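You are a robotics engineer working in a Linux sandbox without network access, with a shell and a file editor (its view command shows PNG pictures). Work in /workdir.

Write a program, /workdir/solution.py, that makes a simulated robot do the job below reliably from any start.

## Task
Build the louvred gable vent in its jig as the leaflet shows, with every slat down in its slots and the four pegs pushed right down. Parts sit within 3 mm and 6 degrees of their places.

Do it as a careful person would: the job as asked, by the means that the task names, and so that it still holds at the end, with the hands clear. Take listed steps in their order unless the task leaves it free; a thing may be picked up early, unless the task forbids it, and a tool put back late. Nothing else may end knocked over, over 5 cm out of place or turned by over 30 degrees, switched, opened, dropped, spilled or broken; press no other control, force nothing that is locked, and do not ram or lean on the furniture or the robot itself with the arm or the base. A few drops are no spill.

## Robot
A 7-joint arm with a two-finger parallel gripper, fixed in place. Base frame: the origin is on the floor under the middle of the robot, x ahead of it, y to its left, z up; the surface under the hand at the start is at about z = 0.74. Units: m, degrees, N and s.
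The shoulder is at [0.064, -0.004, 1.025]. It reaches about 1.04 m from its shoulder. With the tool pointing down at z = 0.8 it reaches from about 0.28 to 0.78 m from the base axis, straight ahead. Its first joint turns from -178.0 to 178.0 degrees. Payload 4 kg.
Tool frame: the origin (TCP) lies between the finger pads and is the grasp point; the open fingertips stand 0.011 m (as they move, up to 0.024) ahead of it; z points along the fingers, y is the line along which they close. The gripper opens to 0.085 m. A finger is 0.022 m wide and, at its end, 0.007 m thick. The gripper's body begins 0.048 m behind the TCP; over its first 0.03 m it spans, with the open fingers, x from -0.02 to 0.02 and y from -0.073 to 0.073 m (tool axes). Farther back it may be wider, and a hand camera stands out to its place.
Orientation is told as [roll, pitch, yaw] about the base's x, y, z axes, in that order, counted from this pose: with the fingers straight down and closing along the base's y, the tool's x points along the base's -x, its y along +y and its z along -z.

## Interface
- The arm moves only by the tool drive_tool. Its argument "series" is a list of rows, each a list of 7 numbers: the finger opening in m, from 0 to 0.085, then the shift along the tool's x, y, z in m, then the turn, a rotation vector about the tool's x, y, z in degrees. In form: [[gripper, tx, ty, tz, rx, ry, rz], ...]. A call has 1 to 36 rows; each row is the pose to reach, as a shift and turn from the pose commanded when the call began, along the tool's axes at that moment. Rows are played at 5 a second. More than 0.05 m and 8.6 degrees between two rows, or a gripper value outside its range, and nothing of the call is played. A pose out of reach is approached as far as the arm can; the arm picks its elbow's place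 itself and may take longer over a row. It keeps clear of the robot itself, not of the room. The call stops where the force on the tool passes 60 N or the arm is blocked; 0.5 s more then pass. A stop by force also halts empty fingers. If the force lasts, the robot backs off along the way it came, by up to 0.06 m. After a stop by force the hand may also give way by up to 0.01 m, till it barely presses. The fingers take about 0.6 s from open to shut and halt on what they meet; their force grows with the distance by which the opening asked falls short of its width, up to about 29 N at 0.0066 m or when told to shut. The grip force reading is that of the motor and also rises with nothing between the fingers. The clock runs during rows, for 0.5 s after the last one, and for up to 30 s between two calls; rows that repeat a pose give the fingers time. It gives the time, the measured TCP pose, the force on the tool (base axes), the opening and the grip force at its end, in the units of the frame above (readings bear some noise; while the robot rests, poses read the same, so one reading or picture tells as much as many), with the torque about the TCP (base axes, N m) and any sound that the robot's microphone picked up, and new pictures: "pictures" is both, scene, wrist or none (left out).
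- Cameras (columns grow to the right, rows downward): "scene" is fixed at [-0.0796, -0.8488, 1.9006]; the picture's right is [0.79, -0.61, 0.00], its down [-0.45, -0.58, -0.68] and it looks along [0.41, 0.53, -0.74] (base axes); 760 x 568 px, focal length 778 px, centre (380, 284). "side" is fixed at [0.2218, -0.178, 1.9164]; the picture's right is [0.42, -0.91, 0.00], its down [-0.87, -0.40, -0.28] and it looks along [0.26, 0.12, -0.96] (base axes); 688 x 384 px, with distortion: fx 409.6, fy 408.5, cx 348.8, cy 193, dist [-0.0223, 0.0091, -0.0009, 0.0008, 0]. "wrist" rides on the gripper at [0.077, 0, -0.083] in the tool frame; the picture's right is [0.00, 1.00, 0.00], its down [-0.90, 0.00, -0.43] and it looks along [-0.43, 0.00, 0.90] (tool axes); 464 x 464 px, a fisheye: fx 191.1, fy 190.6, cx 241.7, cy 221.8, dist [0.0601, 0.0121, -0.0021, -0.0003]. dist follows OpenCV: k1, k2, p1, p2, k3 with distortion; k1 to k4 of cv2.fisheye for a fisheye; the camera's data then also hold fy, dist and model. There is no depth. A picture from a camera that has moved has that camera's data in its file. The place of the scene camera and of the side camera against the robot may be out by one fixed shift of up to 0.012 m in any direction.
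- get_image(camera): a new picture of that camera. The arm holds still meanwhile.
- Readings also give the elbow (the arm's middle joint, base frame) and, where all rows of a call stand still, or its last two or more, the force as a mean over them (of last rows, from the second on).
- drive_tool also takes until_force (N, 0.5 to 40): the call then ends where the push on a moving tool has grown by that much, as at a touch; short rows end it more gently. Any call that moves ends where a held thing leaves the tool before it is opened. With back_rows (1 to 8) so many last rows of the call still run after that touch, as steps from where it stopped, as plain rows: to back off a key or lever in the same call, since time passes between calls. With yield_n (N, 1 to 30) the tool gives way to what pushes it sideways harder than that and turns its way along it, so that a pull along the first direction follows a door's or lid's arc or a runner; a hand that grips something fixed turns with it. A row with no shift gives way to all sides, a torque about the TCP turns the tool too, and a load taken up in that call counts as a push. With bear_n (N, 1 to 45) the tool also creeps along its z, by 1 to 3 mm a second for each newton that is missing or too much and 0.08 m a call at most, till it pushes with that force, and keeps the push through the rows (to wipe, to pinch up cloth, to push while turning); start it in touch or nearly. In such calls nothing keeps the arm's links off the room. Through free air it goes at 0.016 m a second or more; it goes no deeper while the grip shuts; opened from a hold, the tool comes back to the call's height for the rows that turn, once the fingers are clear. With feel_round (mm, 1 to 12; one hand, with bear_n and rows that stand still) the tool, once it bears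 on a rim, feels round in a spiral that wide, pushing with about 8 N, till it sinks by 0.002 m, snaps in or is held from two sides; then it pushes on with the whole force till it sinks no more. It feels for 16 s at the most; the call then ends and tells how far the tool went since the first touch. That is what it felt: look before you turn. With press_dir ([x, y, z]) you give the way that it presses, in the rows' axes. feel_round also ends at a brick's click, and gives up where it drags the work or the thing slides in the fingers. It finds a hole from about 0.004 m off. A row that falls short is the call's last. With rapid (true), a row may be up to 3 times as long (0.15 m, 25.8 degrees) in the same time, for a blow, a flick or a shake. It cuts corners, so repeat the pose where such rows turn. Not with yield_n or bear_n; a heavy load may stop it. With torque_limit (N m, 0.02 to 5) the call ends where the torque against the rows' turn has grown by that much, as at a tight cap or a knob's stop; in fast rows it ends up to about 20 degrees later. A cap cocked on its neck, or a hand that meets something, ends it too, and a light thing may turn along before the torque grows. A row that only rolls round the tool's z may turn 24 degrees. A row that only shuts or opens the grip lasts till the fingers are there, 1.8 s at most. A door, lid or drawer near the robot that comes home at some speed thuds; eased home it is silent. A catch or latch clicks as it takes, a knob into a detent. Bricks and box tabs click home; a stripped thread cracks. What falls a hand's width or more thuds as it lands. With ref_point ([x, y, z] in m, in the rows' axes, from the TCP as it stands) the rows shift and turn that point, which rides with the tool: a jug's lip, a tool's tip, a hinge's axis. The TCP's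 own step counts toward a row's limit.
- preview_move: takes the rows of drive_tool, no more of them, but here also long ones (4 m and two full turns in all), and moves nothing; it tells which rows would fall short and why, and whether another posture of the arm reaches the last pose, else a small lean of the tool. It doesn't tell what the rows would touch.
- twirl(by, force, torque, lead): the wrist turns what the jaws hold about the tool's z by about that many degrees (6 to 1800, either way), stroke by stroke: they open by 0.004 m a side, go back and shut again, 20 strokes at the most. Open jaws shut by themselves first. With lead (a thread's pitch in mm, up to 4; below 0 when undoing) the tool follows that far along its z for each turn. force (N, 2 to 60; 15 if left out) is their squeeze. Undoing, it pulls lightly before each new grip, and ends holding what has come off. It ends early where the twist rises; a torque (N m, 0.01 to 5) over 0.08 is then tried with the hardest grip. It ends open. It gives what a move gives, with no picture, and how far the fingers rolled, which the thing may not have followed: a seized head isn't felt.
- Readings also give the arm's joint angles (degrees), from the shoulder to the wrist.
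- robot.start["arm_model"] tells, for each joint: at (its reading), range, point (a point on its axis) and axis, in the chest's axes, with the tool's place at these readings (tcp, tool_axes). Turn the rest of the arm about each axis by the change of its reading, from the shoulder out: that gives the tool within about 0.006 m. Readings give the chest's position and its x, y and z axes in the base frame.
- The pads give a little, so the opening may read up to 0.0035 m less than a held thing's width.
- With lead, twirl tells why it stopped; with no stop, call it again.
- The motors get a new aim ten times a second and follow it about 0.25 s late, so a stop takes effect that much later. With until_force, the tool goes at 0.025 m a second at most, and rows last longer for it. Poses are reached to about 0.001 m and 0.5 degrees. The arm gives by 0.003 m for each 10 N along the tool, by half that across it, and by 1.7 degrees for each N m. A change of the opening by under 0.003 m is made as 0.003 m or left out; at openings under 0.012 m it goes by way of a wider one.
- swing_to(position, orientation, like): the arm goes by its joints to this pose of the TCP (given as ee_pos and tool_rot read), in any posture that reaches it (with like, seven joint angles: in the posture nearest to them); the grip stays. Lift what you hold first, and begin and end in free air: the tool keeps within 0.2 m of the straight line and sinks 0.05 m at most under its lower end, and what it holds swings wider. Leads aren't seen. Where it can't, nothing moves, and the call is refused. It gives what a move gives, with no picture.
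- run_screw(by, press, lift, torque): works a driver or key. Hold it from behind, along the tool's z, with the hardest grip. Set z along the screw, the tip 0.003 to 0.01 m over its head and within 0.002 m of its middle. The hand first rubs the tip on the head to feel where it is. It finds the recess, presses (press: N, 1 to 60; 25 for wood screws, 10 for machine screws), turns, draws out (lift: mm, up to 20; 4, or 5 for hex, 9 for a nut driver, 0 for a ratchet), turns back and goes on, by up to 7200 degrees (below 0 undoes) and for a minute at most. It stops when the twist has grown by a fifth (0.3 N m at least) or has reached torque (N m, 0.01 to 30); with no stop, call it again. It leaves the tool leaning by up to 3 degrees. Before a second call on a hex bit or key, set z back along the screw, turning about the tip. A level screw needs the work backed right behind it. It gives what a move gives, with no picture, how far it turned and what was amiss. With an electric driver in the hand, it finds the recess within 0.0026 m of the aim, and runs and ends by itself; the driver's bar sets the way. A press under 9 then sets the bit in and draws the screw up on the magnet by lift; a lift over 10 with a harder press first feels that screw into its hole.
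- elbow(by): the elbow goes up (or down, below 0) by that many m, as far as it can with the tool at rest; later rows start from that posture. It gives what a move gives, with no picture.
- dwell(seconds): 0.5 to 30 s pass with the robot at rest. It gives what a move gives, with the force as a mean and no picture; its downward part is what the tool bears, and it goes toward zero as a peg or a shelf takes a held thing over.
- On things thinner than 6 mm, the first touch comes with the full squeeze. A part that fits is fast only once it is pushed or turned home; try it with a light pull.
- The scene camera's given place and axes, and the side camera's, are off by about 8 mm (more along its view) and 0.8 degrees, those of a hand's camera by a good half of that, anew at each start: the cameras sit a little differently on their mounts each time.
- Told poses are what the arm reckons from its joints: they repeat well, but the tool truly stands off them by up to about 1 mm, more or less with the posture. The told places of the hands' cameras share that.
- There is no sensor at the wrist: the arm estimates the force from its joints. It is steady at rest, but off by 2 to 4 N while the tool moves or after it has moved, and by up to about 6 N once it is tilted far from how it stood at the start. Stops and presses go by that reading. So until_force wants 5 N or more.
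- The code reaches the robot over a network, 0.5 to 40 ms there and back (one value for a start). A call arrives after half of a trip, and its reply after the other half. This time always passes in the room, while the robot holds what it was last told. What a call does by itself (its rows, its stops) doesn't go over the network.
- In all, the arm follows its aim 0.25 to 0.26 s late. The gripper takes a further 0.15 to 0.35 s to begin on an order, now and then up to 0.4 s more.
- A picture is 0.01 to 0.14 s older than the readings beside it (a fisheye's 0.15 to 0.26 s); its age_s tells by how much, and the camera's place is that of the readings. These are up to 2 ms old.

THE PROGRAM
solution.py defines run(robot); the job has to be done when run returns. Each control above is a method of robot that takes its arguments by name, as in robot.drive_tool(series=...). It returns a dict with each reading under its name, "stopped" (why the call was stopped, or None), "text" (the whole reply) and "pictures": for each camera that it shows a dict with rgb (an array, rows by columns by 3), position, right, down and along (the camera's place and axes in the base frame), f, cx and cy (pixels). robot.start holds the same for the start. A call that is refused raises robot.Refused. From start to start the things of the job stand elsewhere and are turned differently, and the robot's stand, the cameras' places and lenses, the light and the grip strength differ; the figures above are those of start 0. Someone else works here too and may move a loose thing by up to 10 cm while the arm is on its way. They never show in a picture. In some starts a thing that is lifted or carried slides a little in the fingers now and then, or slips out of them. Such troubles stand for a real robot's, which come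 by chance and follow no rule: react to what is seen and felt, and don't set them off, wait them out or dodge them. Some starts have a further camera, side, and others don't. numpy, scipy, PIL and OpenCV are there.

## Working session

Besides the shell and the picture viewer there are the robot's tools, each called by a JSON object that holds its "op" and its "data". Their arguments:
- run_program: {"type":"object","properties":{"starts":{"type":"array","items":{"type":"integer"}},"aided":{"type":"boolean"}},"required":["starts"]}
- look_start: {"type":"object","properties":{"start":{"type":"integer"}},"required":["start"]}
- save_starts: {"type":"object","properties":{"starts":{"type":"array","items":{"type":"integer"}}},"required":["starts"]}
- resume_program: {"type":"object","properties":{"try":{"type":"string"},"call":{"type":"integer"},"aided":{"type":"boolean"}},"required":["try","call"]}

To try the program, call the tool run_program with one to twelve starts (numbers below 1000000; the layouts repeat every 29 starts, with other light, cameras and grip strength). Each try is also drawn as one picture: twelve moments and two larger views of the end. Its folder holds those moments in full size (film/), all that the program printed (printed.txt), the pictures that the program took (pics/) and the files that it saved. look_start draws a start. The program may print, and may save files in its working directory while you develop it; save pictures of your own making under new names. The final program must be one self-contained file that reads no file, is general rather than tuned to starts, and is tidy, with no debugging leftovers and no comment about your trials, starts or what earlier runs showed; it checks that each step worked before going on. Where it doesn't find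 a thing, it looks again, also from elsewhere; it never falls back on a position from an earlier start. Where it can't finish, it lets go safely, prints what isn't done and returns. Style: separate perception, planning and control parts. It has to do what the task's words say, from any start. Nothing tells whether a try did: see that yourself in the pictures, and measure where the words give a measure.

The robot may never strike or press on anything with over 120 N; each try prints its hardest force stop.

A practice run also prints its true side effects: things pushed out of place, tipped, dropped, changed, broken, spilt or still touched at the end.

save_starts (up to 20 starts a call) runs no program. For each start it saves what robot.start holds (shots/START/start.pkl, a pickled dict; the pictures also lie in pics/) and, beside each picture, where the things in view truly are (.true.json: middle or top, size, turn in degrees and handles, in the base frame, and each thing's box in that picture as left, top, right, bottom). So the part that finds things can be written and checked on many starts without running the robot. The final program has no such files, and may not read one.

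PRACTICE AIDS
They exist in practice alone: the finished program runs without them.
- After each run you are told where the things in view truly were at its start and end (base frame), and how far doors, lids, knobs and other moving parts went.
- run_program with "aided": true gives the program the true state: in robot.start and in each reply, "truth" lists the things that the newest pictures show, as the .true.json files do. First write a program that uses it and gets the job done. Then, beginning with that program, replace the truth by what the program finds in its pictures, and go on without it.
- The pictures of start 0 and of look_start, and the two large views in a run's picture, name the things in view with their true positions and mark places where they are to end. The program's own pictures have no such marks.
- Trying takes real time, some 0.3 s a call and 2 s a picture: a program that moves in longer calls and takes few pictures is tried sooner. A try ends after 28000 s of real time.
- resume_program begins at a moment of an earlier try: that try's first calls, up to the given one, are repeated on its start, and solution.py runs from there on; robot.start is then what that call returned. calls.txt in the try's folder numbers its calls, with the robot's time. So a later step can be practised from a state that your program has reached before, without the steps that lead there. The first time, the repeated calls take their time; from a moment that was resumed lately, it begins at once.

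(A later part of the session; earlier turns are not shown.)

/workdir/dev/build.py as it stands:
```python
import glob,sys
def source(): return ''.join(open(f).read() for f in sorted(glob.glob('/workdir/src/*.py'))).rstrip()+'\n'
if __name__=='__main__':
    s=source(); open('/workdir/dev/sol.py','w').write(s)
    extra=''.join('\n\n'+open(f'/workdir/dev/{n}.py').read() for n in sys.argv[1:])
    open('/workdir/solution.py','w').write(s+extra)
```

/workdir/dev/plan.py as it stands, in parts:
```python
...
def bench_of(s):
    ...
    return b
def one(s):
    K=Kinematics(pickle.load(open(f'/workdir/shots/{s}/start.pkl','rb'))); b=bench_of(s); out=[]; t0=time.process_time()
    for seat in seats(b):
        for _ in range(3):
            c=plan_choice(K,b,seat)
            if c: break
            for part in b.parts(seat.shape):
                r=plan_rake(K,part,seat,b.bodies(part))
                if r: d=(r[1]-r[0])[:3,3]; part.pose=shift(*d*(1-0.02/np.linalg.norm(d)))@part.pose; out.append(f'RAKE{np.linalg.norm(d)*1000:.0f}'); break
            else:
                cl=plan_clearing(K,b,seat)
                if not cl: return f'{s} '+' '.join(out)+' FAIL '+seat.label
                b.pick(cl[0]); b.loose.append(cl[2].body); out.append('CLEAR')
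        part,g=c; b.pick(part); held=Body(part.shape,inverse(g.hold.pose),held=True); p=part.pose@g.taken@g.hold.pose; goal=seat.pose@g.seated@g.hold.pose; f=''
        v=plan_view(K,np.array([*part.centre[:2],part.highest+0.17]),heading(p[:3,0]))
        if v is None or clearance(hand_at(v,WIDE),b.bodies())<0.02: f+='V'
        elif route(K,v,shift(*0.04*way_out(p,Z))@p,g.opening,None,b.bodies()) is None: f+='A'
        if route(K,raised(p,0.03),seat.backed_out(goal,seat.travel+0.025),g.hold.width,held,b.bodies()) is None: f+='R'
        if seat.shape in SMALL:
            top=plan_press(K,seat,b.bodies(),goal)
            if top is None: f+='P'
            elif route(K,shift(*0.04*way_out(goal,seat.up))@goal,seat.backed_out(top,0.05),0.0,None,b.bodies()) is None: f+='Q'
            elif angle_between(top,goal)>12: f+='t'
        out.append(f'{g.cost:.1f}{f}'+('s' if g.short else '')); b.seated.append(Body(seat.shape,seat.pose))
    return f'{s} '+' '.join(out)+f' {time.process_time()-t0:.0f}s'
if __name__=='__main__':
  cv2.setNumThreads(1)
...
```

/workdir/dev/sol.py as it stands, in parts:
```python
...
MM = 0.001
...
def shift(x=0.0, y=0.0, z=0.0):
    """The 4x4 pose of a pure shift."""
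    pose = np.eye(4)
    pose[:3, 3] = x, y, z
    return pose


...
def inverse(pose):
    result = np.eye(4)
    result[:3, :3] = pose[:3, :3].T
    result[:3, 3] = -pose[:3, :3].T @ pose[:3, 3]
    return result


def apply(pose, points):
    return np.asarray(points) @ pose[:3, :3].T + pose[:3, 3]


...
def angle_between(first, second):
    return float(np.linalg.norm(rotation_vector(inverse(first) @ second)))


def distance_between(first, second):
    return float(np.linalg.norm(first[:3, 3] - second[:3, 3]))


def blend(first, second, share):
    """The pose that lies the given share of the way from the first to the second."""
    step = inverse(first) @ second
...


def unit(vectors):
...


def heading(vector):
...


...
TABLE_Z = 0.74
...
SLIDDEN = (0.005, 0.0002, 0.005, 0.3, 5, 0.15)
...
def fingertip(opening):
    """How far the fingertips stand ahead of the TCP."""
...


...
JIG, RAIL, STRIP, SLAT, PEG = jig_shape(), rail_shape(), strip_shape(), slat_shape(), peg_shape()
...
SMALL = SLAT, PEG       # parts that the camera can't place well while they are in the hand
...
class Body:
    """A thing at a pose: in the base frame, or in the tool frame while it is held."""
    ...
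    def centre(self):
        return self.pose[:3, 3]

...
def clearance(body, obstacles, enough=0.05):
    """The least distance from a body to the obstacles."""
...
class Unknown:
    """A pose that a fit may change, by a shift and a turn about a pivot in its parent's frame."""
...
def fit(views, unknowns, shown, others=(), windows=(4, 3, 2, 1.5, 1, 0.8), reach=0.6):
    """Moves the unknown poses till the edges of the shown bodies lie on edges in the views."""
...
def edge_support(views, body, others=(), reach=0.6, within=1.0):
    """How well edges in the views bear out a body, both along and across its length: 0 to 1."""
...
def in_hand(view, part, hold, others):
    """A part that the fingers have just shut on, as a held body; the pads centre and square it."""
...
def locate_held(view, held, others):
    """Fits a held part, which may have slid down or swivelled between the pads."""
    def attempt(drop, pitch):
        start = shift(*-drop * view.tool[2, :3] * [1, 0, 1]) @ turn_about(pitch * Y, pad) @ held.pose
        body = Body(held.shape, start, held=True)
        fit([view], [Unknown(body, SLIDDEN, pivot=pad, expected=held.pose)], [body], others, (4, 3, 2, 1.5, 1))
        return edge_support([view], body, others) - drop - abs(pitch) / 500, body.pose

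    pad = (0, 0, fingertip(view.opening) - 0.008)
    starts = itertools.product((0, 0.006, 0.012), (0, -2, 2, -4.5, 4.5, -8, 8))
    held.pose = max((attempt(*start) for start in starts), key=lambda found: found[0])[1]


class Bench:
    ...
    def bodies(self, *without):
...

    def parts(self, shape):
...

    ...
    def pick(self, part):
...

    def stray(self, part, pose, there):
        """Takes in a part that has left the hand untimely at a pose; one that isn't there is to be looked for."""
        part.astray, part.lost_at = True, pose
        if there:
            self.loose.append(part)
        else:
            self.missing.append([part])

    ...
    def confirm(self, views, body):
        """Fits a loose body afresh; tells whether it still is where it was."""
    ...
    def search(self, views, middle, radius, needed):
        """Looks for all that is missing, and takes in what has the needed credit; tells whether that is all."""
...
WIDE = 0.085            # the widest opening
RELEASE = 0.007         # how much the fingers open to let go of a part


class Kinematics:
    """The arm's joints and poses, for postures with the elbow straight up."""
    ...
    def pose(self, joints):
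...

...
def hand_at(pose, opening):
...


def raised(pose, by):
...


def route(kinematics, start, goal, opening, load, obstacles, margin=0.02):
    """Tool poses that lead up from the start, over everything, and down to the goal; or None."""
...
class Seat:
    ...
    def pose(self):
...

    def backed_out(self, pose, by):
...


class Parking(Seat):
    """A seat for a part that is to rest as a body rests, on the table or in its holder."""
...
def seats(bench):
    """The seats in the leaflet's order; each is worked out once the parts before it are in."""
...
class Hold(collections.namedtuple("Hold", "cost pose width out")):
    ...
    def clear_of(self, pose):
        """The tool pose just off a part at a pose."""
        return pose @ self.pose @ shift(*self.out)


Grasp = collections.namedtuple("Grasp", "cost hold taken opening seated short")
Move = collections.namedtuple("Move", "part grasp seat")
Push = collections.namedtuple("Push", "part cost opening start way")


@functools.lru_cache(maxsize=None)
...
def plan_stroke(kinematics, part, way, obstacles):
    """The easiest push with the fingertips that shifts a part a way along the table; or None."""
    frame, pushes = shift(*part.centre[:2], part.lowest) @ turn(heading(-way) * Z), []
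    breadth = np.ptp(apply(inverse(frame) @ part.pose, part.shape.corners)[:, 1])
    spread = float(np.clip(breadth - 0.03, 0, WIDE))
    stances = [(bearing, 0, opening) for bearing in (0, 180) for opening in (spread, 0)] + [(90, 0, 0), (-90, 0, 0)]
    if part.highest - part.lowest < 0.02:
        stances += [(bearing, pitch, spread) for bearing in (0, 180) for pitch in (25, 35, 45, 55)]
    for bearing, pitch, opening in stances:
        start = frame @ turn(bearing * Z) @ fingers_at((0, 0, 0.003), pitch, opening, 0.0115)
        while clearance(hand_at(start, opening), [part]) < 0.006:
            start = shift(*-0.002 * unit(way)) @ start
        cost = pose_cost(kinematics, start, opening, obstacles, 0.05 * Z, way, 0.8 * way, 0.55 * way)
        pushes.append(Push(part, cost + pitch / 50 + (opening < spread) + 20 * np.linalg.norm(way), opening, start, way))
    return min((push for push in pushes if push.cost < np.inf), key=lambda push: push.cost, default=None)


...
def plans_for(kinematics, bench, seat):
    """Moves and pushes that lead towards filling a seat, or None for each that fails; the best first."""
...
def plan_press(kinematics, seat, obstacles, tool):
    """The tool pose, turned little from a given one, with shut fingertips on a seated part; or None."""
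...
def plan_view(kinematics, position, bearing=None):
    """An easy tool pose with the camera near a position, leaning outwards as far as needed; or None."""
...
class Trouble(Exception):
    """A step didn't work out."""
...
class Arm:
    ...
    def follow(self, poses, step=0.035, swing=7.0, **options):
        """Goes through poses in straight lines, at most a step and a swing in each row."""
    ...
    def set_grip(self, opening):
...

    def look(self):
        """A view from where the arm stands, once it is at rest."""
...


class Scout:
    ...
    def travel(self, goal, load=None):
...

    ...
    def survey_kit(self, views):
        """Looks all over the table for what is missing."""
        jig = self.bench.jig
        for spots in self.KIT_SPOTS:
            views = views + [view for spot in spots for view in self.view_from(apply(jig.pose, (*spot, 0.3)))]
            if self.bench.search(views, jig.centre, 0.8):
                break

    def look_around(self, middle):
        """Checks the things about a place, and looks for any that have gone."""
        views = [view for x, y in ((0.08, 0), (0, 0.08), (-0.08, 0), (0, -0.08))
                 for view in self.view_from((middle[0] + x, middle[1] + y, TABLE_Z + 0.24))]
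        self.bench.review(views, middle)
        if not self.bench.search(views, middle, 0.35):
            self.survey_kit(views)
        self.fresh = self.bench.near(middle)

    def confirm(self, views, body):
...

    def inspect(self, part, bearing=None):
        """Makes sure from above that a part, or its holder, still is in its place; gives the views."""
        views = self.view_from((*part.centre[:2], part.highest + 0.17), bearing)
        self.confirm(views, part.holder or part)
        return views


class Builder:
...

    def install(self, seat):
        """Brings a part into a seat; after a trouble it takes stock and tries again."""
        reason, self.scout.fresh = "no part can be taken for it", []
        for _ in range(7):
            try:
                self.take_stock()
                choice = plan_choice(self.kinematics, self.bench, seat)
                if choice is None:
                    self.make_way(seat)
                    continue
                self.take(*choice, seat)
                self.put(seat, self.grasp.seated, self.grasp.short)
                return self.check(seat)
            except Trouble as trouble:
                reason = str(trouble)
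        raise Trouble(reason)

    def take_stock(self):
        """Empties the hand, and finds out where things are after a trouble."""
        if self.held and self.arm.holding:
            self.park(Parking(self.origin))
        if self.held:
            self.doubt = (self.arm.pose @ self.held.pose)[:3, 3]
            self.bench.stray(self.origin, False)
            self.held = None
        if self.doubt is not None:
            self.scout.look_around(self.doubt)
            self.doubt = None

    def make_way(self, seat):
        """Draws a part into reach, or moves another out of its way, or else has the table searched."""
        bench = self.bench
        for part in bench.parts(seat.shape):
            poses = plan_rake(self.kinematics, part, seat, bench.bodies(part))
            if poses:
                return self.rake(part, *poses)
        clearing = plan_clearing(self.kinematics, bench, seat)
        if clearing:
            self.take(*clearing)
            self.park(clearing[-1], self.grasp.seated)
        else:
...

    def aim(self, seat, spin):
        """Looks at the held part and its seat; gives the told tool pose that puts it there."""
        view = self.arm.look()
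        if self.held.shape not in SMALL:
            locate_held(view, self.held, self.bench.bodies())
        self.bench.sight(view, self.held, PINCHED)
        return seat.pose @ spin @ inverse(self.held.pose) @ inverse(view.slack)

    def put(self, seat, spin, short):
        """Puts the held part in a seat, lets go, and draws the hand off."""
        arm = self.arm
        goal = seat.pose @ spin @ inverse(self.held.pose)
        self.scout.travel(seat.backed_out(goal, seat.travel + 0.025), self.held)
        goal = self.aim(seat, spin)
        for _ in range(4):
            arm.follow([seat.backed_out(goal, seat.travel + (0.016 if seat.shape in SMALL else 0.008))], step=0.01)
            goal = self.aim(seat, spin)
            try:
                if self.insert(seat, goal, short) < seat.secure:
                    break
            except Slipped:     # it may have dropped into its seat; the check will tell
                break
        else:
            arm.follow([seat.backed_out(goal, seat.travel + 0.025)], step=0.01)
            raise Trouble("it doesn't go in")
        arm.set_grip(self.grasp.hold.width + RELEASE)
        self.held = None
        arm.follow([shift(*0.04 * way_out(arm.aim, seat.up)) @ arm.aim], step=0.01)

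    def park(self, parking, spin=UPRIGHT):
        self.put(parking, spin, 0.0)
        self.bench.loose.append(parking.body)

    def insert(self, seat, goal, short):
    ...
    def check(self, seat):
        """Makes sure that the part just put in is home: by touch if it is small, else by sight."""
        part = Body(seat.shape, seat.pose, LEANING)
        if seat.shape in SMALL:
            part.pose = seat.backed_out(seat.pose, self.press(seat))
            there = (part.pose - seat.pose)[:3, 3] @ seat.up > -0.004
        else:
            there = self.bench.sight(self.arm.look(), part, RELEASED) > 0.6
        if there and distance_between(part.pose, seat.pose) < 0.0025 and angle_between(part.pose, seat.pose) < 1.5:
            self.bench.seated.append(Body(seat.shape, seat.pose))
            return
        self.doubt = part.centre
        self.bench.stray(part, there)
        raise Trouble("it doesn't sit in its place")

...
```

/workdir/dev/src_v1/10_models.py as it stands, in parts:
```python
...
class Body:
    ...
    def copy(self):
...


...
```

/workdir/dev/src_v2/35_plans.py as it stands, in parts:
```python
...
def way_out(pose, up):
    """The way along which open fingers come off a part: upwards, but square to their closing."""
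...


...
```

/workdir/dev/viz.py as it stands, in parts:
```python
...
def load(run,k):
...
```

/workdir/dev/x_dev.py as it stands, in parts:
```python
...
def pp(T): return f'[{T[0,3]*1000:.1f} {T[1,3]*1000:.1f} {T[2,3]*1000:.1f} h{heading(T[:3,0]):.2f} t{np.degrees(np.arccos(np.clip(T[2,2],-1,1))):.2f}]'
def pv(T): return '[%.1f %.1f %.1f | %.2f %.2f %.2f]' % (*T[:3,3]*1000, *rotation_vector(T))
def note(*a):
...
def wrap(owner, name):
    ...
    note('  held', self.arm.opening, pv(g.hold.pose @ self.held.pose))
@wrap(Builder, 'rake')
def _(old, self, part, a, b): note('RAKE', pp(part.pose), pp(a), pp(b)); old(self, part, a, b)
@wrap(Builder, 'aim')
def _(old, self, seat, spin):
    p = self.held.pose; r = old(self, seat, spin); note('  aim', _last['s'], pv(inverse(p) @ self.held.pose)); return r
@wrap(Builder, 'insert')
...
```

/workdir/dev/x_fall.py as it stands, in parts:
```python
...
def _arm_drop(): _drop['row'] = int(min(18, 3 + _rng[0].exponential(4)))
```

```bash
cd /workdir/src; python3 - <<'EOF'
import re
def sub(f,a,b,n=1):
    s=open(f).read(); assert s.count(a)>=1,(f,a); 
    if n==1: assert s.count(a)==1,(f,a,s.count(a))
    open(f,'w').write(s.replace(a,b))
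sub('25_finding.py','''        fit([view], [Unknown(body, SLIDDEN, pivot=pad, expected=held.pose)], [body], others, (4, 3, 2, 1.5, 1))
        return edge_support([view], body, others) - drop - abs(pitch) / 500, body.pose
''','''        fit([view], [Unknown(body, SLIDDEN, pivot=pad)], [body], others, (4, 3, 2, 1.5, 1))
        return edge_support([view], body, others) - 2 * drop - abs(pitch) / 300, body.pose
''')
sub('25_finding.py','itertools.product((0, 0.006, 0.012), (0, -2, 2, -4.5, 4.5, -8, 8))','itertools.product((0, 0.006, 0.012, 0.018, 0.024), (0, -2, 2, -4.5, 4.5, -8, 8))')
sub('35_plans.py','''        return pose @ self.pose @ shift(*self.out)
''','''        return pose @ self.pose @ shift(*self.out)

    def bite(self, held):
        """How far the fingertips reach below the top of a part, as it now sits in the hand."""
        up = self.pose[:3, :3] @ unit(self.out)
        tips = apply(inverse(held.pose), [(x, 0, fingertip(self.width)) for x in (-0.011, 0.011)])
        return float(np.max(held.shape.corners @ up) - np.min(tips @ up))
''')
J='50_job.py'
sub(J,'''        for spots in self.KIT_SPOTS:
''','''        for spots, needed in zip(self.KIT_SPOTS, (0.45, 0.38)):
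''')
sub(J,'self.bench.search(views, jig.centre, 0.8)','self.bench.search(views, jig.centre, 0.8, needed)')
sub(J,'self.bench.search(views, middle, 0.35)','self.bench.search(views, middle, 0.35, 0.55)')
sub(J,'''        """Makes sure from above that a part, or its holder, still is in its place; gives the views."""
''','''        """Makes sure from above that a low part, or its holder, still is in its place; gives the views."""
        if part.highest > TABLE_Z + 0.14:
            return []
''')
s=open(J).read()
a=s.index('    def install(self, seat):'); b=s.index('    def aim(self, seat, spin):')
s=s[:a]+'''    def install(self, seat):
        """Brings a part into a seat, by as many moves as that takes; after a trouble it takes stock."""
        self.scout.fresh = []
        for _ in range(12):
            try:
                self.take_stock()
                if self.work_towards(seat):
                    return
                reason = "no part can be brought there"
            except Trouble as trouble:
                reason = str(trouble)
        raise Trouble(reason)

    def work_towards(self, seat):
        """Makes the best move towards filling a seat; tells whether it is filled."""
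        plan = next(filter(None, plans_for(self.kinematics, self.bench, seat)), None)
        if plan is None:
            self.doubt = (self.bench.parts(seat.shape) + [self.bench.jig])[0].centre
        elif isinstance(plan, Push):
            self.push(plan.part, plan.opening, plan.start, plan.way)
        elif plan.seat is not seat:
            self.take(plan.part, plan.grasp, seat)
            self.park(plan.seat, plan.grasp.seated)
        else:
            self.take(plan.part, plan.grasp, seat)
            self.put(seat, plan.grasp.seated, plan.grasp.short)
            self.check(seat)
            return True
        return False

    def take_stock(self):
        """Empties the hand, and finds out where things are after a trouble."""
        if self.held and self.arm.holding:
            self.park(Parking(self.origin))
            self.doubt = self.origin.centre
        if self.held:
            dropped = self.arm.pose @ self.held.pose
            self.bench.stray(self.origin, dropped, False)
            self.held, self.doubt = None, dropped[:3, 3]
        if self.doubt is not None:
            self.scout.look_around(self.doubt)
            self.doubt = None

    def push(self, part, opening, start, way):
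        """Shifts a part a way along the table with the fingertips."""
        arm, planned = self.arm, part.centre.copy()
        self.doubt = planned
        self.scout.inspect(part)
        start = shift(*(part.centre - planned)[:2]) @ start
        arm.set_grip(opening)
        self.scout.travel(raised(start, 0.05))
        if arm.follow([start], step=0.005, until_force=8):
            arm.follow([shift(*way) @ start], step=0.005, until_force=15)
            gone = max(distance_between(arm.pose, start) - PUSH_GAP, 0)
            part.pose = shift(*gone * unit(way)) @ part.pose
            self.doubt = part.centre
            arm.follow([shift(*-PUSH_GAP * unit(way)) @ arm.aim], step=0.005)
        arm.follow([raised(arm.aim, 0.04)], step=0.01)

    def take(self, part, grasp, seat):
        """Takes a part and lifts it off."""
        arm, bench, hold = self.arm, self.bench, grasp.hold
        self.doubt = part.centre
        views = self.scout.inspect(part, heading((part.pose @ grasp.taken @ hold.pose)[:3, 0]))
        arm.set_grip(grasp.opening)
        self.scout.travel(hold.clear_of(part.pose @ grasp.taken))
        self.scout.confirm(views + [arm.look()], part)
        above, goal = hold.clear_of(part.pose @ grasp.taken), part.pose @ grasp.taken @ hold.pose
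        arm.follow([blend(above, goal, 0.2), goal], step=0.005, until_force=8)
        if distance_between(arm.pose, goal) < 0.003:
            arm.set_grip(0.0)
        if not -0.004 < arm.opening - hold.width < 0.002:
            arm.set_grip(grasp.opening)
            arm.follow([above], step=0.01)
            raise Trouble("the fingers missed it")
        view = arm.look()
        bench.pick(part)
        part.pose = part.pose @ grasp.taken
        self.held, self.origin, self.grasp, self.doubt = in_hand(view, part, hold.pose, bench.bodies()), part, grasp, None
        arm.holding = arm.opening
        lift = (seat.travel + 0.01) * seat.up if distance_between(part.pose, seat.pose) < 0.03 else 0.03 * Z
        if not arm.follow([shift(*lift) @ arm.aim], step=0.01, until_force=20):
            raise Trouble("it is stuck")

'''+s[b:]
open(J,'w').write(s)
sub(J,'''            locate_held(view, self.held, self.bench.bodies())
''','''            locate_held(view, self.held, self.bench.bodies())
            if self.grasp.hold.bite(self.held) < 0.005 and not isinstance(seat, Parking):
                raise Trouble("it has slid too far in the fingers")
''')
sub(J,'arm.follow([shift(*0.04 * way_out(arm.aim, seat.up)) @ arm.aim], step=0.01)','arm.follow([arm.aim @ shift(*self.grasp.hold.out)], step=0.01)')
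sub(J,'''        self.bench.loose.append(parking.body)
''','''        self.bench.stray(parking.body, parking.pose, True)
''')
sub(J,'self.bench.stray(part, there)','self.bench.stray(part, part.pose, there)')
sub('35_plans.py','clearance(hand_at(start, opening), [part]) < 0.006:','clearance(hand_at(start, opening), [part]) < PUSH_GAP:')
sub('30_planning.py','''RELEASE = 0.007         # how much the fingers open to let go of a part
''','''RELEASE = 0.007         # how much the fingers open to let go of a part
PUSH_GAP = 0.006        # how far behind a part the fingers come down to push it
''')
sub('25_finding.py','"""Takes in a part that has left the hand untimely at a pose; one that isn\'t there is to be looked for."""','"""Takes in a part that has left the hand outside its seat; one that isn\'t there is to be looked for."""')
EOF
cd ../dev; python3 - <<'EOF'
s=open('x_dev.py').read()
s=s.replace('''@wrap(Builder, 'rake')
def _(old, self, part, a, b): note('RAKE', pp(part.pose), pp(a), pp(b)); old(self, part, a, b)
''','''@wrap(Builder, 'push')
def _(old, self, part, o, a, w): note('PUSH', part.shape.name, pp(part.pose), o, pp(a), w / MM); old(self, part, o, a, w); note('  pushed', pp(part.pose))
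@wrap(Builder, 'park')
def _(old, self, parking, *a): note('PARK', pp(parking.pose), pv(parking.pose)); old(self, parking, *a)
@wrap(Builder, 'work_towards')
def _(old, self, seat):
    t = time.process_time(); r = old(self, seat)
    if not r: note('  interim move', time.process_time() - t)
    return r
''')
s=s.replace("note('  aim', _last['s'], pv(inverse(p) @ self.held.pose))","note('  aim', _last['s'], pv(inverse(p) @ self.held.pose), 'bite', self.grasp.hold.bite(self.held) / MM)")
open('x_dev.py','w').write(s)
s=open('plan.py').read()
a=s.index('def one(s):'); b=s.index("if __name__")
s=s[:a]+'''def one(s):
    K=Kinematics(pickle.load(open(f'/workdir/shots/{s}/start.pkl','rb'))); b=bench_of(s); out=[]; t0=time.process_time()
    for seat in seats(b):
        for _ in range(4):
            m=next(filter(None,plans_for(K,b,seat)),None)
            if not m: return f'{s} '+' '.join(out)+' FAIL '+seat.label
            if isinstance(m,Push):
                m.part.pose=shift(*m.way*(1-0.007/np.linalg.norm(m.way)))@m.part.pose; out.append(f'PUSH{np.linalg.norm(m.way)*1000:.0f}/o{m.opening*1000:.0f}/l{np.degrees(np.arccos(min(1,-m.start[2,2]))):.0f}')
            elif m.seat is not seat:
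                b.pick(m.part); b.stray(m.seat.body,m.seat.pose,True); out.append(f'PARK:{m.part.shape.name[:4]}:{m.grasp.cost:.1f}:t{m.seat.pose[2,2]:.0f}')
            else: break
        part,g,_=m; b.pick(part); held=Body(part.shape,inverse(g.hold.pose),held=True); p=part.pose@g.taken@g.hold.pose; goal=seat.pose@g.seated@g.hold.pose; f=''
        v=plan_view(K,np.array([*part.centre[:2],part.highest+0.17]),heading(p[:3,0]))
        if v is None or clearance(hand_at(v,WIDE),b.bodies())<0.02: f+='V'
        elif route(K,v,p@shift(*g.hold.out),g.opening,None,b.bodies()) is None: f+='A'
        if seat.shape in SMALL:
            top=plan_press(K,seat,b.bodies(),goal)
            if top is None: f+='P'
            elif route(K,goal@shift(*g.hold.out),seat.backed_out(top,0.05),0.0,None,b.bodies()) is None: f+='Q'
            elif angle_between(top,goal)>12: f+='t'
        out.append(f'{g.cost:.1f}{f}'+('s' if g.short else '')+('*' if g.hold.width>{SLAT:0.01,STRIP:0.033}.get(part.shape,0.03) or part.shape is STRIP and g.hold.width<0.03 else '')); b.seated.append(Body(seat.shape,seat.pose))
    return f'{s} '+' '.join(out)+f' {time.process_time()-t0:.0f}s'
'''+s[b:]
open('plan.py','w').write(s)
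EOF
python3 build.py x_dev; python3 -m pyflakes sol.py 2>/dev/null; time OMP_NUM_THREADS=1 python3 plan.py
```

```text
0 0.2 0.3 0.3 0.3 0.5 0.7 0.6 2.4 0.0 0.2 0.2 0.5s 0.5s 0.5s 0.5s 6s
1 0.0 0.3 0.3 0.3 0.5 0.7 1.2s 1.7 0.0 0.2 0.4 0.7s 0.5s 0.5s 0.5s 5s
2 0.0 0.3 0.3 0.3 0.3 0.3 0.0 1.7 1.0 0.2 0.4 0.5s 0.5s 0.5s 0.5s 4s
3 0.2 0.3 0.3 0.3 0.3 0.3 0.0 1.7 0.0 0.2 0.8 0.5s 0.5s 0.5s 0.5s 4s
4 0.0 0.3 0.3 0.3 0.3 0.3 0.7s 1.7 0.0 0.2 0.6 0.5s 0.5s 0.5s 0.5s 4s
5 0.0 0.3 0.3 0.3 0.3 0.3 0.7s 1.7 0.0 0.2 0.8 0.5s 0.5s 0.5s 0.5s 4s
6 0.5 0.3 0.3 0.3 0.3 0.3 0.0 1.7 0.0 0.2 PUSH60/o85/l25 0.2 0.5s 0.5s 0.5s 0.5s 5s
7 0.0 0.3 0.3 0.5 0.8 1.1t 1.2t 1.7 0.0 0.2 0.2 0.6s 0.7s 0.5s 0.5s 5s
8 0.5 0.3 0.3 0.3 0.3 0.3 0.5s 1.7 PARK:rail:2.2:t1 0.2 0.2 1.1 0.5s 0.5s 0.5s 0.5s 16s
9 0.0 0.3 0.3 0.3 0.3 0.3 0.0 1.7 0.0 0.2 0.2 0.5s 0.5s 0.5s 0.5s 4s
10 0.0 0.3 0.3 0.3 0.4 0.5 0.4 1.7 0.0 0.2 0.4 0.7s 0.5s 0.5s 0.5s 5s
11 0.5 0.3 0.3 0.3 0.3 0.3 0.0 1.7 0.0 0.2 0.4 0.5s 0.5s 0.5s 0.5s 4s
12 0.0 0.3 0.3 0.3 0.3 0.3 0.2 1.7 0.0 0.2 0.2 0.5s 0.5s 0.5s 0.5s 4s
13 0.1 0.3 0.3 0.3 0.3 0.7 1.6 1.7 0.0 0.2 0.2 0.5s 0.5s 0.5s 0.5s 4s
14 0.5 0.3 0.3 0.3 0.5 0.9 1.5t 1.7 0.0 0.2 0.8 0.5s 0.7s 0.5s 0.5s 5s
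15 0.6 0.3 0.3 0.3 0.3 0.5 0.4 1.7 0.0 0.2 2.0 0.5s 0.5s 0.5s 0.5s 4s
16 0.5 0.3 0.3 0.3 0.3 0.3 0.2 1.7 0.0 0.2 0.2 0.5s 0.5s 0.5s 0.5s 4s
17 0.0 0.3 0.3 0.3 0.3 0.5 0.2 1.7 0.0 0.2 0.7 0.7s 0.5s 0.5s 0.5s 4s
18 0.0 0.3 0.3 0.3 0.3 0.3 0.2 1.7 0.0 0.2 0.6 0.5s 0.5s 0.5s 0.5s 4s
19 0.0 0.3 0.3 0.5 0.7 0.9 0.8 1.7 0.0 0.4 PUSH160/o85/l45 0.2 0.9s 0.5s 0.5s 0.5s 6s
20 0.0 0.3 0.3 0.3 0.3 0.3 0.7s 1.7 0.6 0.2 1.1 0.5s 0.5s 0.5s 0.5s 5s
21 0.0 0.3 0.3 0.3 0.3 0.3 0.2 1.7 0.0 0.2 0.4 0.5s 0.5s 0.5s 0.5s 4s
22 0.2 0.3 0.3 0.3 0.5 0.7 0.6 1.7 0.2 0.2 0.4 0.5s 0.5s 0.5s 0.5s 5s
23 0.5 0.3 0.3 0.3 0.5 0.7 0.6 1.7 0.0 0.2 0.4 0.7s 0.5s 0.5s 0.5s 4s
24 0.0 0.3 0.3 0.3 0.3 0.3 0.0 1.7 0.0 0.2 0.2 0.5s 0.5s 0.5s 0.5s 4s
25 0.7 0.3 0.3 0.3 0.3 0.3 0.0 1.7 0.2 0.2 0.2 0.5s 0.5s 0.5s 0.5s 4s
26 0.0 0.3 0.3 0.3 0.5 0.7 0.6 1.7 0.0 0.2 PUSH80/o85/l25 0.2 0.9s 0.5s 0.5s 0.5s 6s
27 0.6 0.3 0.3 0.3 0.3 0.3 0.0 1.7 0.5 0.2 0.2 0.5s 0.5s 0.5s 0.5s 4s
28 0.0 0.3 0.3 0.3 0.3 0.3 0.7s 1.7 0.0 0.2 0.6 0.5s 0.5s 0.5s 0.5s 4s
real	1m13.619s
user	2m22.825s
sys	0m0.185s
```

{"op": "run_program", "data": {"starts": [238,251,258,240]}}

```text
start 238: the program ran to its end; ended at 892 s after 381 calls; force stops 0; side effects: none; picture: runs/016_start238/film.png
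truly, at the start (base frame, m): front jamb middle [0.349, -0.077, 0.765], turned 103.0 degrees; louvre slat middle [0.593, 0.314, 0.776], turned -61.0 degrees; louvre slat middle [0.611, 0.282, 0.776], turned -61.0 degrees; louvre slat middle [0.628, 0.251, 0.776], turned -61.0 degrees; louvre slat middle [0.646, 0.219, 0.776], turned -61.0 degrees; louvre slat middle [0.664, 0.188, 0.776], turned -61.0 degrees; louvre slat middle [0.681, 0.157, 0.776], turned -61.0 degrees; notched rail middle [0.523, -0.352, 0.765], turned -16.0 degrees; notched rail middle [0.485, -0.435, 0.765], turned -4.0 degrees; cover strip middle [0.501, -0.503, 0.747], turned 3.0 degrees; cover strip middle [0.491, -0.634, 0.747], turned 19.0 degrees; tall peg middle [0.462, 0.268, 0.79], turned -76.0 degrees; tall peg middle [0.471, 0.233, 0.79], turned -76.0 degrees; tall peg middle [0.479, 0.198, 0.79], turned -76.0 degrees; tall peg middle [0.488, 0.163, 0.79], turned -76.0 degrees; narrow peg block middle [0.475, 0.216, 0.756], turned -76.0 degrees
truly, at the end (base frame, m): front jamb middle [0.458, -0.13, 0.777], turned -90.0 degrees; louvre slat middle [0.536, -0.031, 0.777], turned -90.0 degrees; louvre slat middle [0.536, -0.069, 0.777], turned -90.0 degrees; louvre slat middle [0.536, -0.107, 0.777], turned -90.0 degrees; louvre slat middle [0.536, -0.145, 0.777], turned -90.0 degrees; louvre slat middle [0.536, -0.183, 0.777], turned -90.0 degrees; louvre slat middle [0.535, -0.221, 0.777], turned -90.0 degrees; notched rail middle [0.536, 0.01, 0.777], turned 0.0 degrees; notched rail middle [0.536, -0.27, 0.777], turned 0.0 degrees; cover strip middle [0.613, -0.129, 0.81], turned 90.0 degrees; cover strip middle [0.459, -0.13, 0.81], turned 90.0 degrees; tall peg middle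 [0.613, -0.27, 0.794], turned -89.0 degrees; tall peg middle [0.613, 0.01, 0.795], turned -89.0 degrees; tall peg middle [0.459, -0.27, 0.795], turned -87.0 degrees; tall peg middle [0.459, 0.01, 0.794], turned -90.0 degrees; back jamb middle [0.612, -0.13, 0.777], turned -90.0 degrees

start 251: the program ran to its end; ended at 889 s after 378 calls; force stops 0; side effects: none; picture: runs/016_start251/film.png
truly, at the start (base frame, m): front jamb middle [0.482, 0.201, 0.765], turned -50.0 degrees; louvre slat middle [0.248, 0.626, 0.776], turned -30.0 degrees; louvre slat middle [0.279, 0.608, 0.776], turned -30.0 degrees; louvre slat middle [0.31, 0.59, 0.776], turned -30.0 degrees; louvre slat middle [0.341, 0.572, 0.776], turned -30.0 degrees; louvre slat middle [0.373, 0.555, 0.776], turned -30.0 degrees; louvre slat middle [0.404, 0.537, 0.776], turned -30.0 degrees; notched rail middle [0.771, 0.199, 0.765], turned 62.0 degrees; notched rail middle [0.74, 0.05, 0.765], turned 46.0 degrees; cover strip middle [0.814, 0.041, 0.747], turned 43.0 degrees; cover strip middle [0.92, -0.038, 0.747], turned -113.0 degrees; tall peg middle [0.252, 0.465, 0.79], turned -43.0 degrees; tall peg middle [0.278, 0.44, 0.79], turned -43.0 degrees; tall peg middle [0.305, 0.416, 0.79], turned -43.0 degrees; tall peg middle [0.331, 0.391, 0.79], turned -43.0 degrees
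truly, at the end (base frame, m): front jamb middle [0.522, 0.268, 0.777], turned -45.0 degrees; louvre slat middle [0.507, 0.393, 0.777], turned -45.0 degrees; louvre slat middle [0.534, 0.366, 0.777], turned -45.0 degrees; louvre slat middle [0.56, 0.339, 0.777], turned -45.0 degrees; louvre slat middle [0.587, 0.312, 0.777], turned -45.0 degrees; louvre slat middle [0.614, 0.285, 0.777], turned -45.0 degrees; louvre slat middle [0.641, 0.258, 0.777], turned -45.0 degrees; notched rail middle [0.478, 0.422, 0.777], turned 45.0 degrees; notched rail middle [0.676, 0.224, 0.777], turned 45.0 degrees; cover strip middle [0.631, 0.377, 0.81], turned 135.0 degrees; cover strip middle [0.523, 0.268, 0.81], turned -45.0 degrees; tall peg middle [0.73, 0.278, 0.794], turned 5.0 degrees; tall peg middle [0.531, 0.476, 0.794], turned -48.0 degrees; tall peg middle [0.621, 0.169, 0.795], turned -40.0 degrees; tall peg middle [0.423, 0.367, 0.794], turned -41.0 degrees; narrow peg block middle [0.292, 0.428, 0.756], turned -42.0 degrees

start 258: the program ran to its end; ended at 894 s after 382 calls; force stops 0; side effects: none; picture: runs/016_start258/film.png
truly, at the start (base frame, m): front jamb middle [0.361, 0.258, 0.765], turned -44.0 degrees; louvre slat middle [0.26, 0.684, 0.776], turned -54.0 degrees; louvre slat middle [0.281, 0.655, 0.776], turned -54.0 degrees; louvre slat middle [0.303, 0.626, 0.776], turned -54.0 degrees; louvre slat middle [0.324, 0.596, 0.776], turned -54.0 degrees; louvre slat middle [0.345, 0.567, 0.776], turned -54.0 degrees; louvre slat middle [0.366, 0.538, 0.776], turned -54.0 degrees; notched rail middle [0.675, 0.166, 0.765], turned 38.0 degrees; notched rail middle [0.722, 0.127, 0.765], turned 45.0 degrees; cover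 strip middle [0.787, 0.094, 0.747], turned 45.0 degrees; cover strip middle [0.844, -0.021, 0.747], turned 71.0 degrees; tall peg middle [0.187, 0.537, 0.79], turned -55.0 degrees; tall peg middle [0.208, 0.507, 0.79], turned -55.0 degrees; tall peg middle [0.229, 0.478, 0.79], turned -55.0 degrees; tall peg middle [0.249, 0.448, 0.79], turned -55.0 degrees
truly, at the end (base frame, m): front jamb middle [0.486, 0.303, 0.777], turned -45.0 degrees; louvre slat middle [0.605, 0.294, 0.777], turned -45.0 degrees; louvre slat middle [0.578, 0.32, 0.777], turned -45.0 degrees; louvre slat middle [0.552, 0.348, 0.777], turned -45.0 degrees; louvre slat middle [0.525, 0.375, 0.777], turned -45.0 degrees; louvre slat middle [0.498, 0.401, 0.777], turned -45.0 degrees; louvre slat middle [0.471, 0.428, 0.777], turned -45.0 degrees; notched rail middle [0.64, 0.259, 0.777], turned 45.0 degrees; notched rail middle [0.442, 0.457, 0.777], turned 45.0 degrees; cover strip middle [0.595, 0.412, 0.81], turned 135.0 degrees; cover strip middle [0.487, 0.303, 0.81], turned 135.0 degrees; tall peg middle [0.388, 0.402, 0.795], turned 133.0 degrees; tall peg middle [0.585, 0.204, 0.795], turned 133.0 degrees; tall peg middle [0.496, 0.511, 0.794], turned 132.0 degrees; tall peg middle [0.694, 0.313, 0.794], turned -149.0 degrees; back jamb middle [0.595, 0.412, 0.777], turned -45.0 degrees

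start 240: the program ran to its end; ended at 907 s after 379 calls; force stops 0; side effects: none; picture: runs/016_start240/film.png
truly, at the start (base frame, m): front jamb middle [0.319, -0.043, 0.765], turned -88.0 degrees; louvre slat middle [0.582, 0.345, 0.776], turned -84.0 degrees; louvre slat middle [0.586, 0.309, 0.776], turned -84.0 degrees; louvre slat middle [0.589, 0.273, 0.776], turned -84.0 degrees; louvre slat middle [0.593, 0.237, 0.776], turned -84.0 degrees; louvre slat middle [0.596, 0.201, 0.776], turned -84.0 degrees; louvre slat middle [0.6, 0.165, 0.776], turned -84.0 degrees; notched rail middle [0.515, -0.342, 0.765], turned -9.0 degrees; notched rail middle [0.731, -0.404, 0.765], turned -149.0 degrees; cover strip middle [0.467, -0.67, 0.747], turned 178.0 degrees; cover strip middle [0.484, -0.527, 0.747], turned 177.0 degrees; tall peg middle [0.416, 0.278, 0.79], turned -106.0 degrees; tall peg middle [0.406, 0.243, 0.79], turned -106.0 degrees; tall peg middle [0.397, 0.209, 0.79], turned -106.0 degrees; tall peg middle [0.387, 0.174, 0.79], turned -106.0 degrees; back jamb middle [0.612, -0.13, 0.777], turned -90.0 degrees
truly, at the end (base frame, m): front jamb middle [0.458, -0.13, 0.777], turned -90.0 degrees; louvre slat middle [0.536, -0.031, 0.777], turned -90.0 degrees; louvre slat middle [0.536, -0.069, 0.777], turned -90.0 degrees; louvre slat middle [0.536, -0.107, 0.777], turned -90.0 degrees; louvre slat middle [0.536, -0.145, 0.777], turned -90.0 degrees; louvre slat middle [0.536, -0.183, 0.777], turned -90.0 degrees; louvre slat middle [0.535, -0.221, 0.777], turned -90.0 degrees; notched rail middle [0.536, -0.27, 0.777], turned 0.0 degrees; notched rail middle [0.536, 0.01, 0.777], turned 180.0 degrees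; cover strip middle [0.459, -0.13, 0.81], turned -90.0 degrees; cover strip middle [0.613, -0.13, 0.81], turned -90.0 degrees; tall peg middle [0.613, -0.27, 0.795], turned -104.0 degrees; tall peg middle [0.613, 0.01, 0.794], turned -93.0 degrees; tall peg middle [0.458, -0.27, 0.794], turned -90.0 degrees; tall peg middle [0.459, 0.01, 0.795], turned -104.0 degrees; back jamb middle [0.612, -0.13, 0.777], turned -90.0 degrees
```

```bash
cd /workdir/runs; for d in 016_*; do echo "== $d"; cat $d/printed.txt; grep -E "TROUBLE|PUSH|pushed|PARK|interim|end |find_part" $d/notes.txt; done; grep -h "aim" 016_*/notes.txt | awk '{print $NF}' | sort -n | awk '{a[NR]=$1} END{print a[1],a[2],a[3],a[4],a[5],a[int(NR/2)],a[NR]}'; sed -n 8,22p 016_start238/notes.txt
```

```text
== 016_start238
c253 v68 PUSH cover strip [491.0 -634.1 747.1 h19.47 t0.00] 0.085 [503.1 -668.3 756.3 h-70.53 t155.00] [-19.99  56.57   0.  ]
c262 v69   pushed [472.5 -582.4 747.1 h19.50 t0.00]
c262 v69   interim move 1.42
c381 v99 end 892 44.5 MB 243
== 016_start240
c220 v59 PARK [319.5 -43.6 765.0 h-87.54 t0.00] [319.5 -43.6 765.0 | 0.00 0.00 -87.54]
c227 v61   interim move 13.1
c379 v99 end 907 53.1 MB 249
== 016_start251
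c250 v68 PUSH cover strip [919.5 -36.6 747.2 h66.64 t0.00] 0.085 [955.5 -52.2 757.7 h-23.36 t135.00] [-128.52   55.52    0.  ]
c259 v69   pushed [795.7 15.6 747.1 h66.58 t0.00]
c259 v69   interim move 1.91
c267 v73   find_part cover strip 0.979 [802.0 14.2 747.2 h66.87 t0.00] last [795.7 15.6 747.1 h66.58 t0.00]
c378 v99 end 889 44.6 MB 248
== 016_start258
c250 v68 PUSH cover strip [844.5 -21.3 747.5 h70.96 t0.00] 0.085 [878.8 -33.2 756.6 h-19.04 t155.00] [-75.62  26.1    0.  ]
c259 v69   pushed [774.3 2.7 747.4 h70.99 t0.00]
c259 v69   interim move 1.52
c382 v99 end 894 47.2 MB 247
9.64 9.77 12.2 12.3 12.5 18.3 30.7
c31 v14   find_group rail 1 0.832 [523.7 -352.6 765.0 h163.88 t0.00]
c31 v14 front jamb front jamb [349.5 -77.5 764.9 h102.81 t0.00] cost 0.511 hold [-4.0 0.0 19.9 | 179.32 -0.00 15.69] 0.044 0
c33 v15   confirm front jamb 1 0.965 [0.1 0.1 -0.0 | 0.00 0.00 0.05]
c36 v16   confirm front jamb 2 0.979 [0.2 -0.0 0.1 | 0.00 0.00 0.01]
c40 v17   held 0.0239 [0.3 -0.1 -0.3 | 0.05 -0.05 -0.18]
c43 v18   aim 0.89 [-0.1 -0.1 -0.2 | 0.06 -0.18 0.10] bite 29.4
c45 v19   aim 0.91 [-0.0 -0.0 -0.2 | 0.02 -0.15 0.03] bite 29.1
c50 v19   down -0.45 [1.0, 0.2, 2.2]
c53 v20   seated 0.934 [-0.3 0.3 0.5 | 0.11 0.04 0.05]
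c53 v20 slat 1 slat [593.6 313.6 775.8 h-150.52 t0.02] cost 0.3 hold [0.0 0.0 31.7 | 180.00 0.00 0.00] 0.022 0
c56 v21   confirm slat rack 1 0.905 [-0.2 0.4 -0.0 | -0.00 0.00 0.07]
c59 v22   confirm slat 2 0.878 [0.1 -0.0 -0.0 | -0.00 0.01 -0.05]
c63 v23   held 0.0081 [0.7 0.0 0.5 | 0.00 -0.10 0.00]
c65 v24   aim 0.516 [-0.0 -0.0 0.0 | 0.02 -0.01 0.01] bite 20.6
c67 v25   aim 0.712 [-0.2 -0.0 0.0 | 0.02 -0.02 0.01] bite 20.6
```

View /workdir/runs/016_start251/film.png

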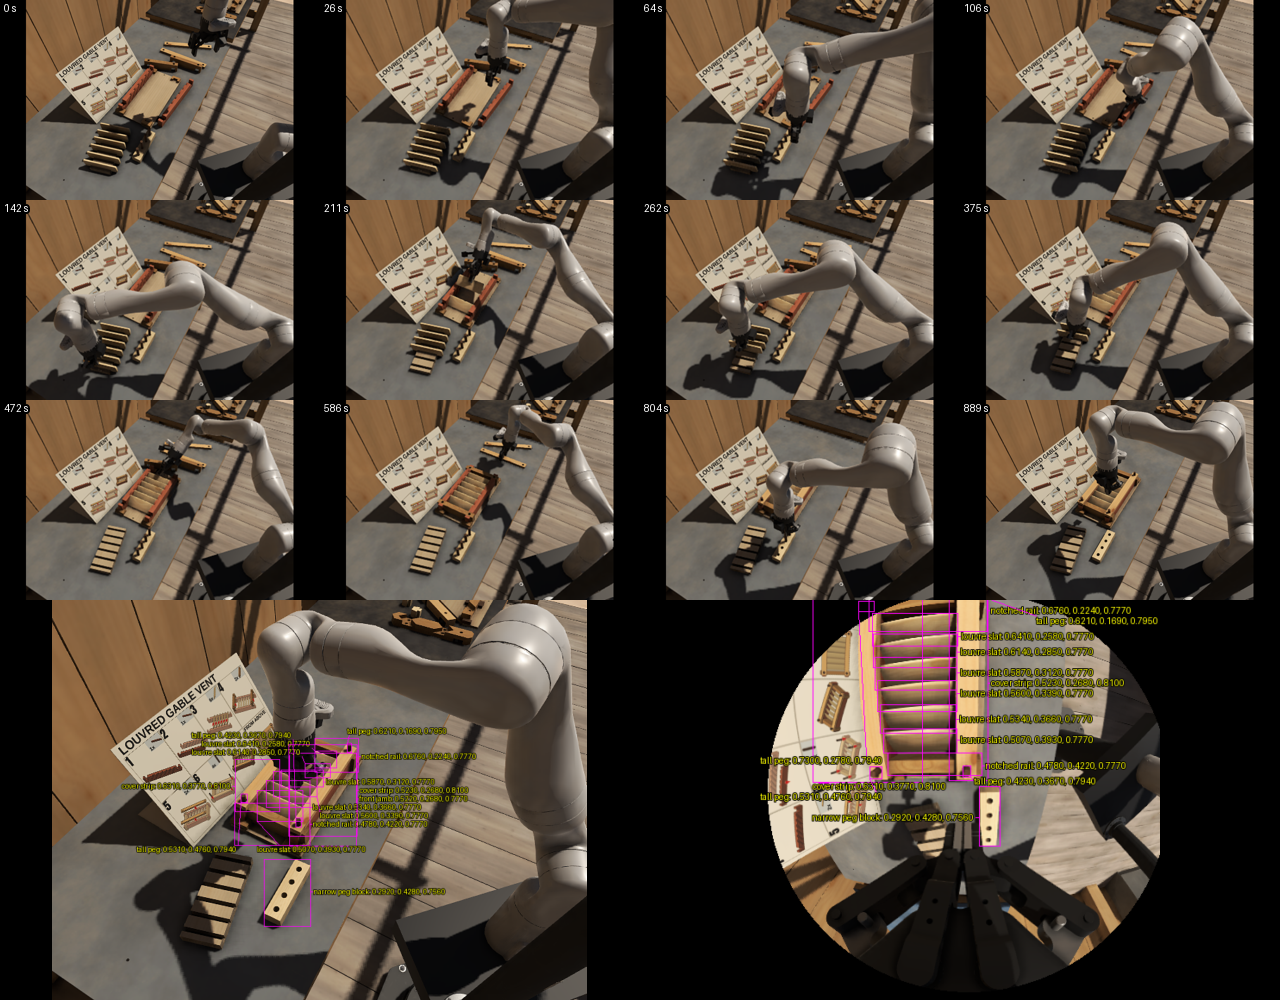

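```bash
cd /workdir/dev; cat > x_drop.py <<'EOF'
# practice only: one drop for each kind of part
_todo = {}
@wrap(Builder, 'take')
def _(old, self, part, g, seat):
    if not _todo:
        r = _rng[0]
        _todo.update({k: 1 for k in ('front jamb', f'slat {r.integers(1, 7)}', f'rail {r.integers(1, 3)}', f'cover strip {r.integers(1, 3)}', f'peg {r.integers(1, 5)}')})
    old(self, part, g, seat)
    if _todo.get(seat.label): _todo[seat.label] = 0; _arm_drop()
@wrap(Builder, 'install')
def _(old, self, seat):
    t = time.process_time()
    try: old(self, seat)
    finally:
        if seat.label in _todo: note('== after drop', seat.label, time.process_time() - t)
EOF
python3 build.py x_dev x_fall x_drop
```

```text
(no output)
```

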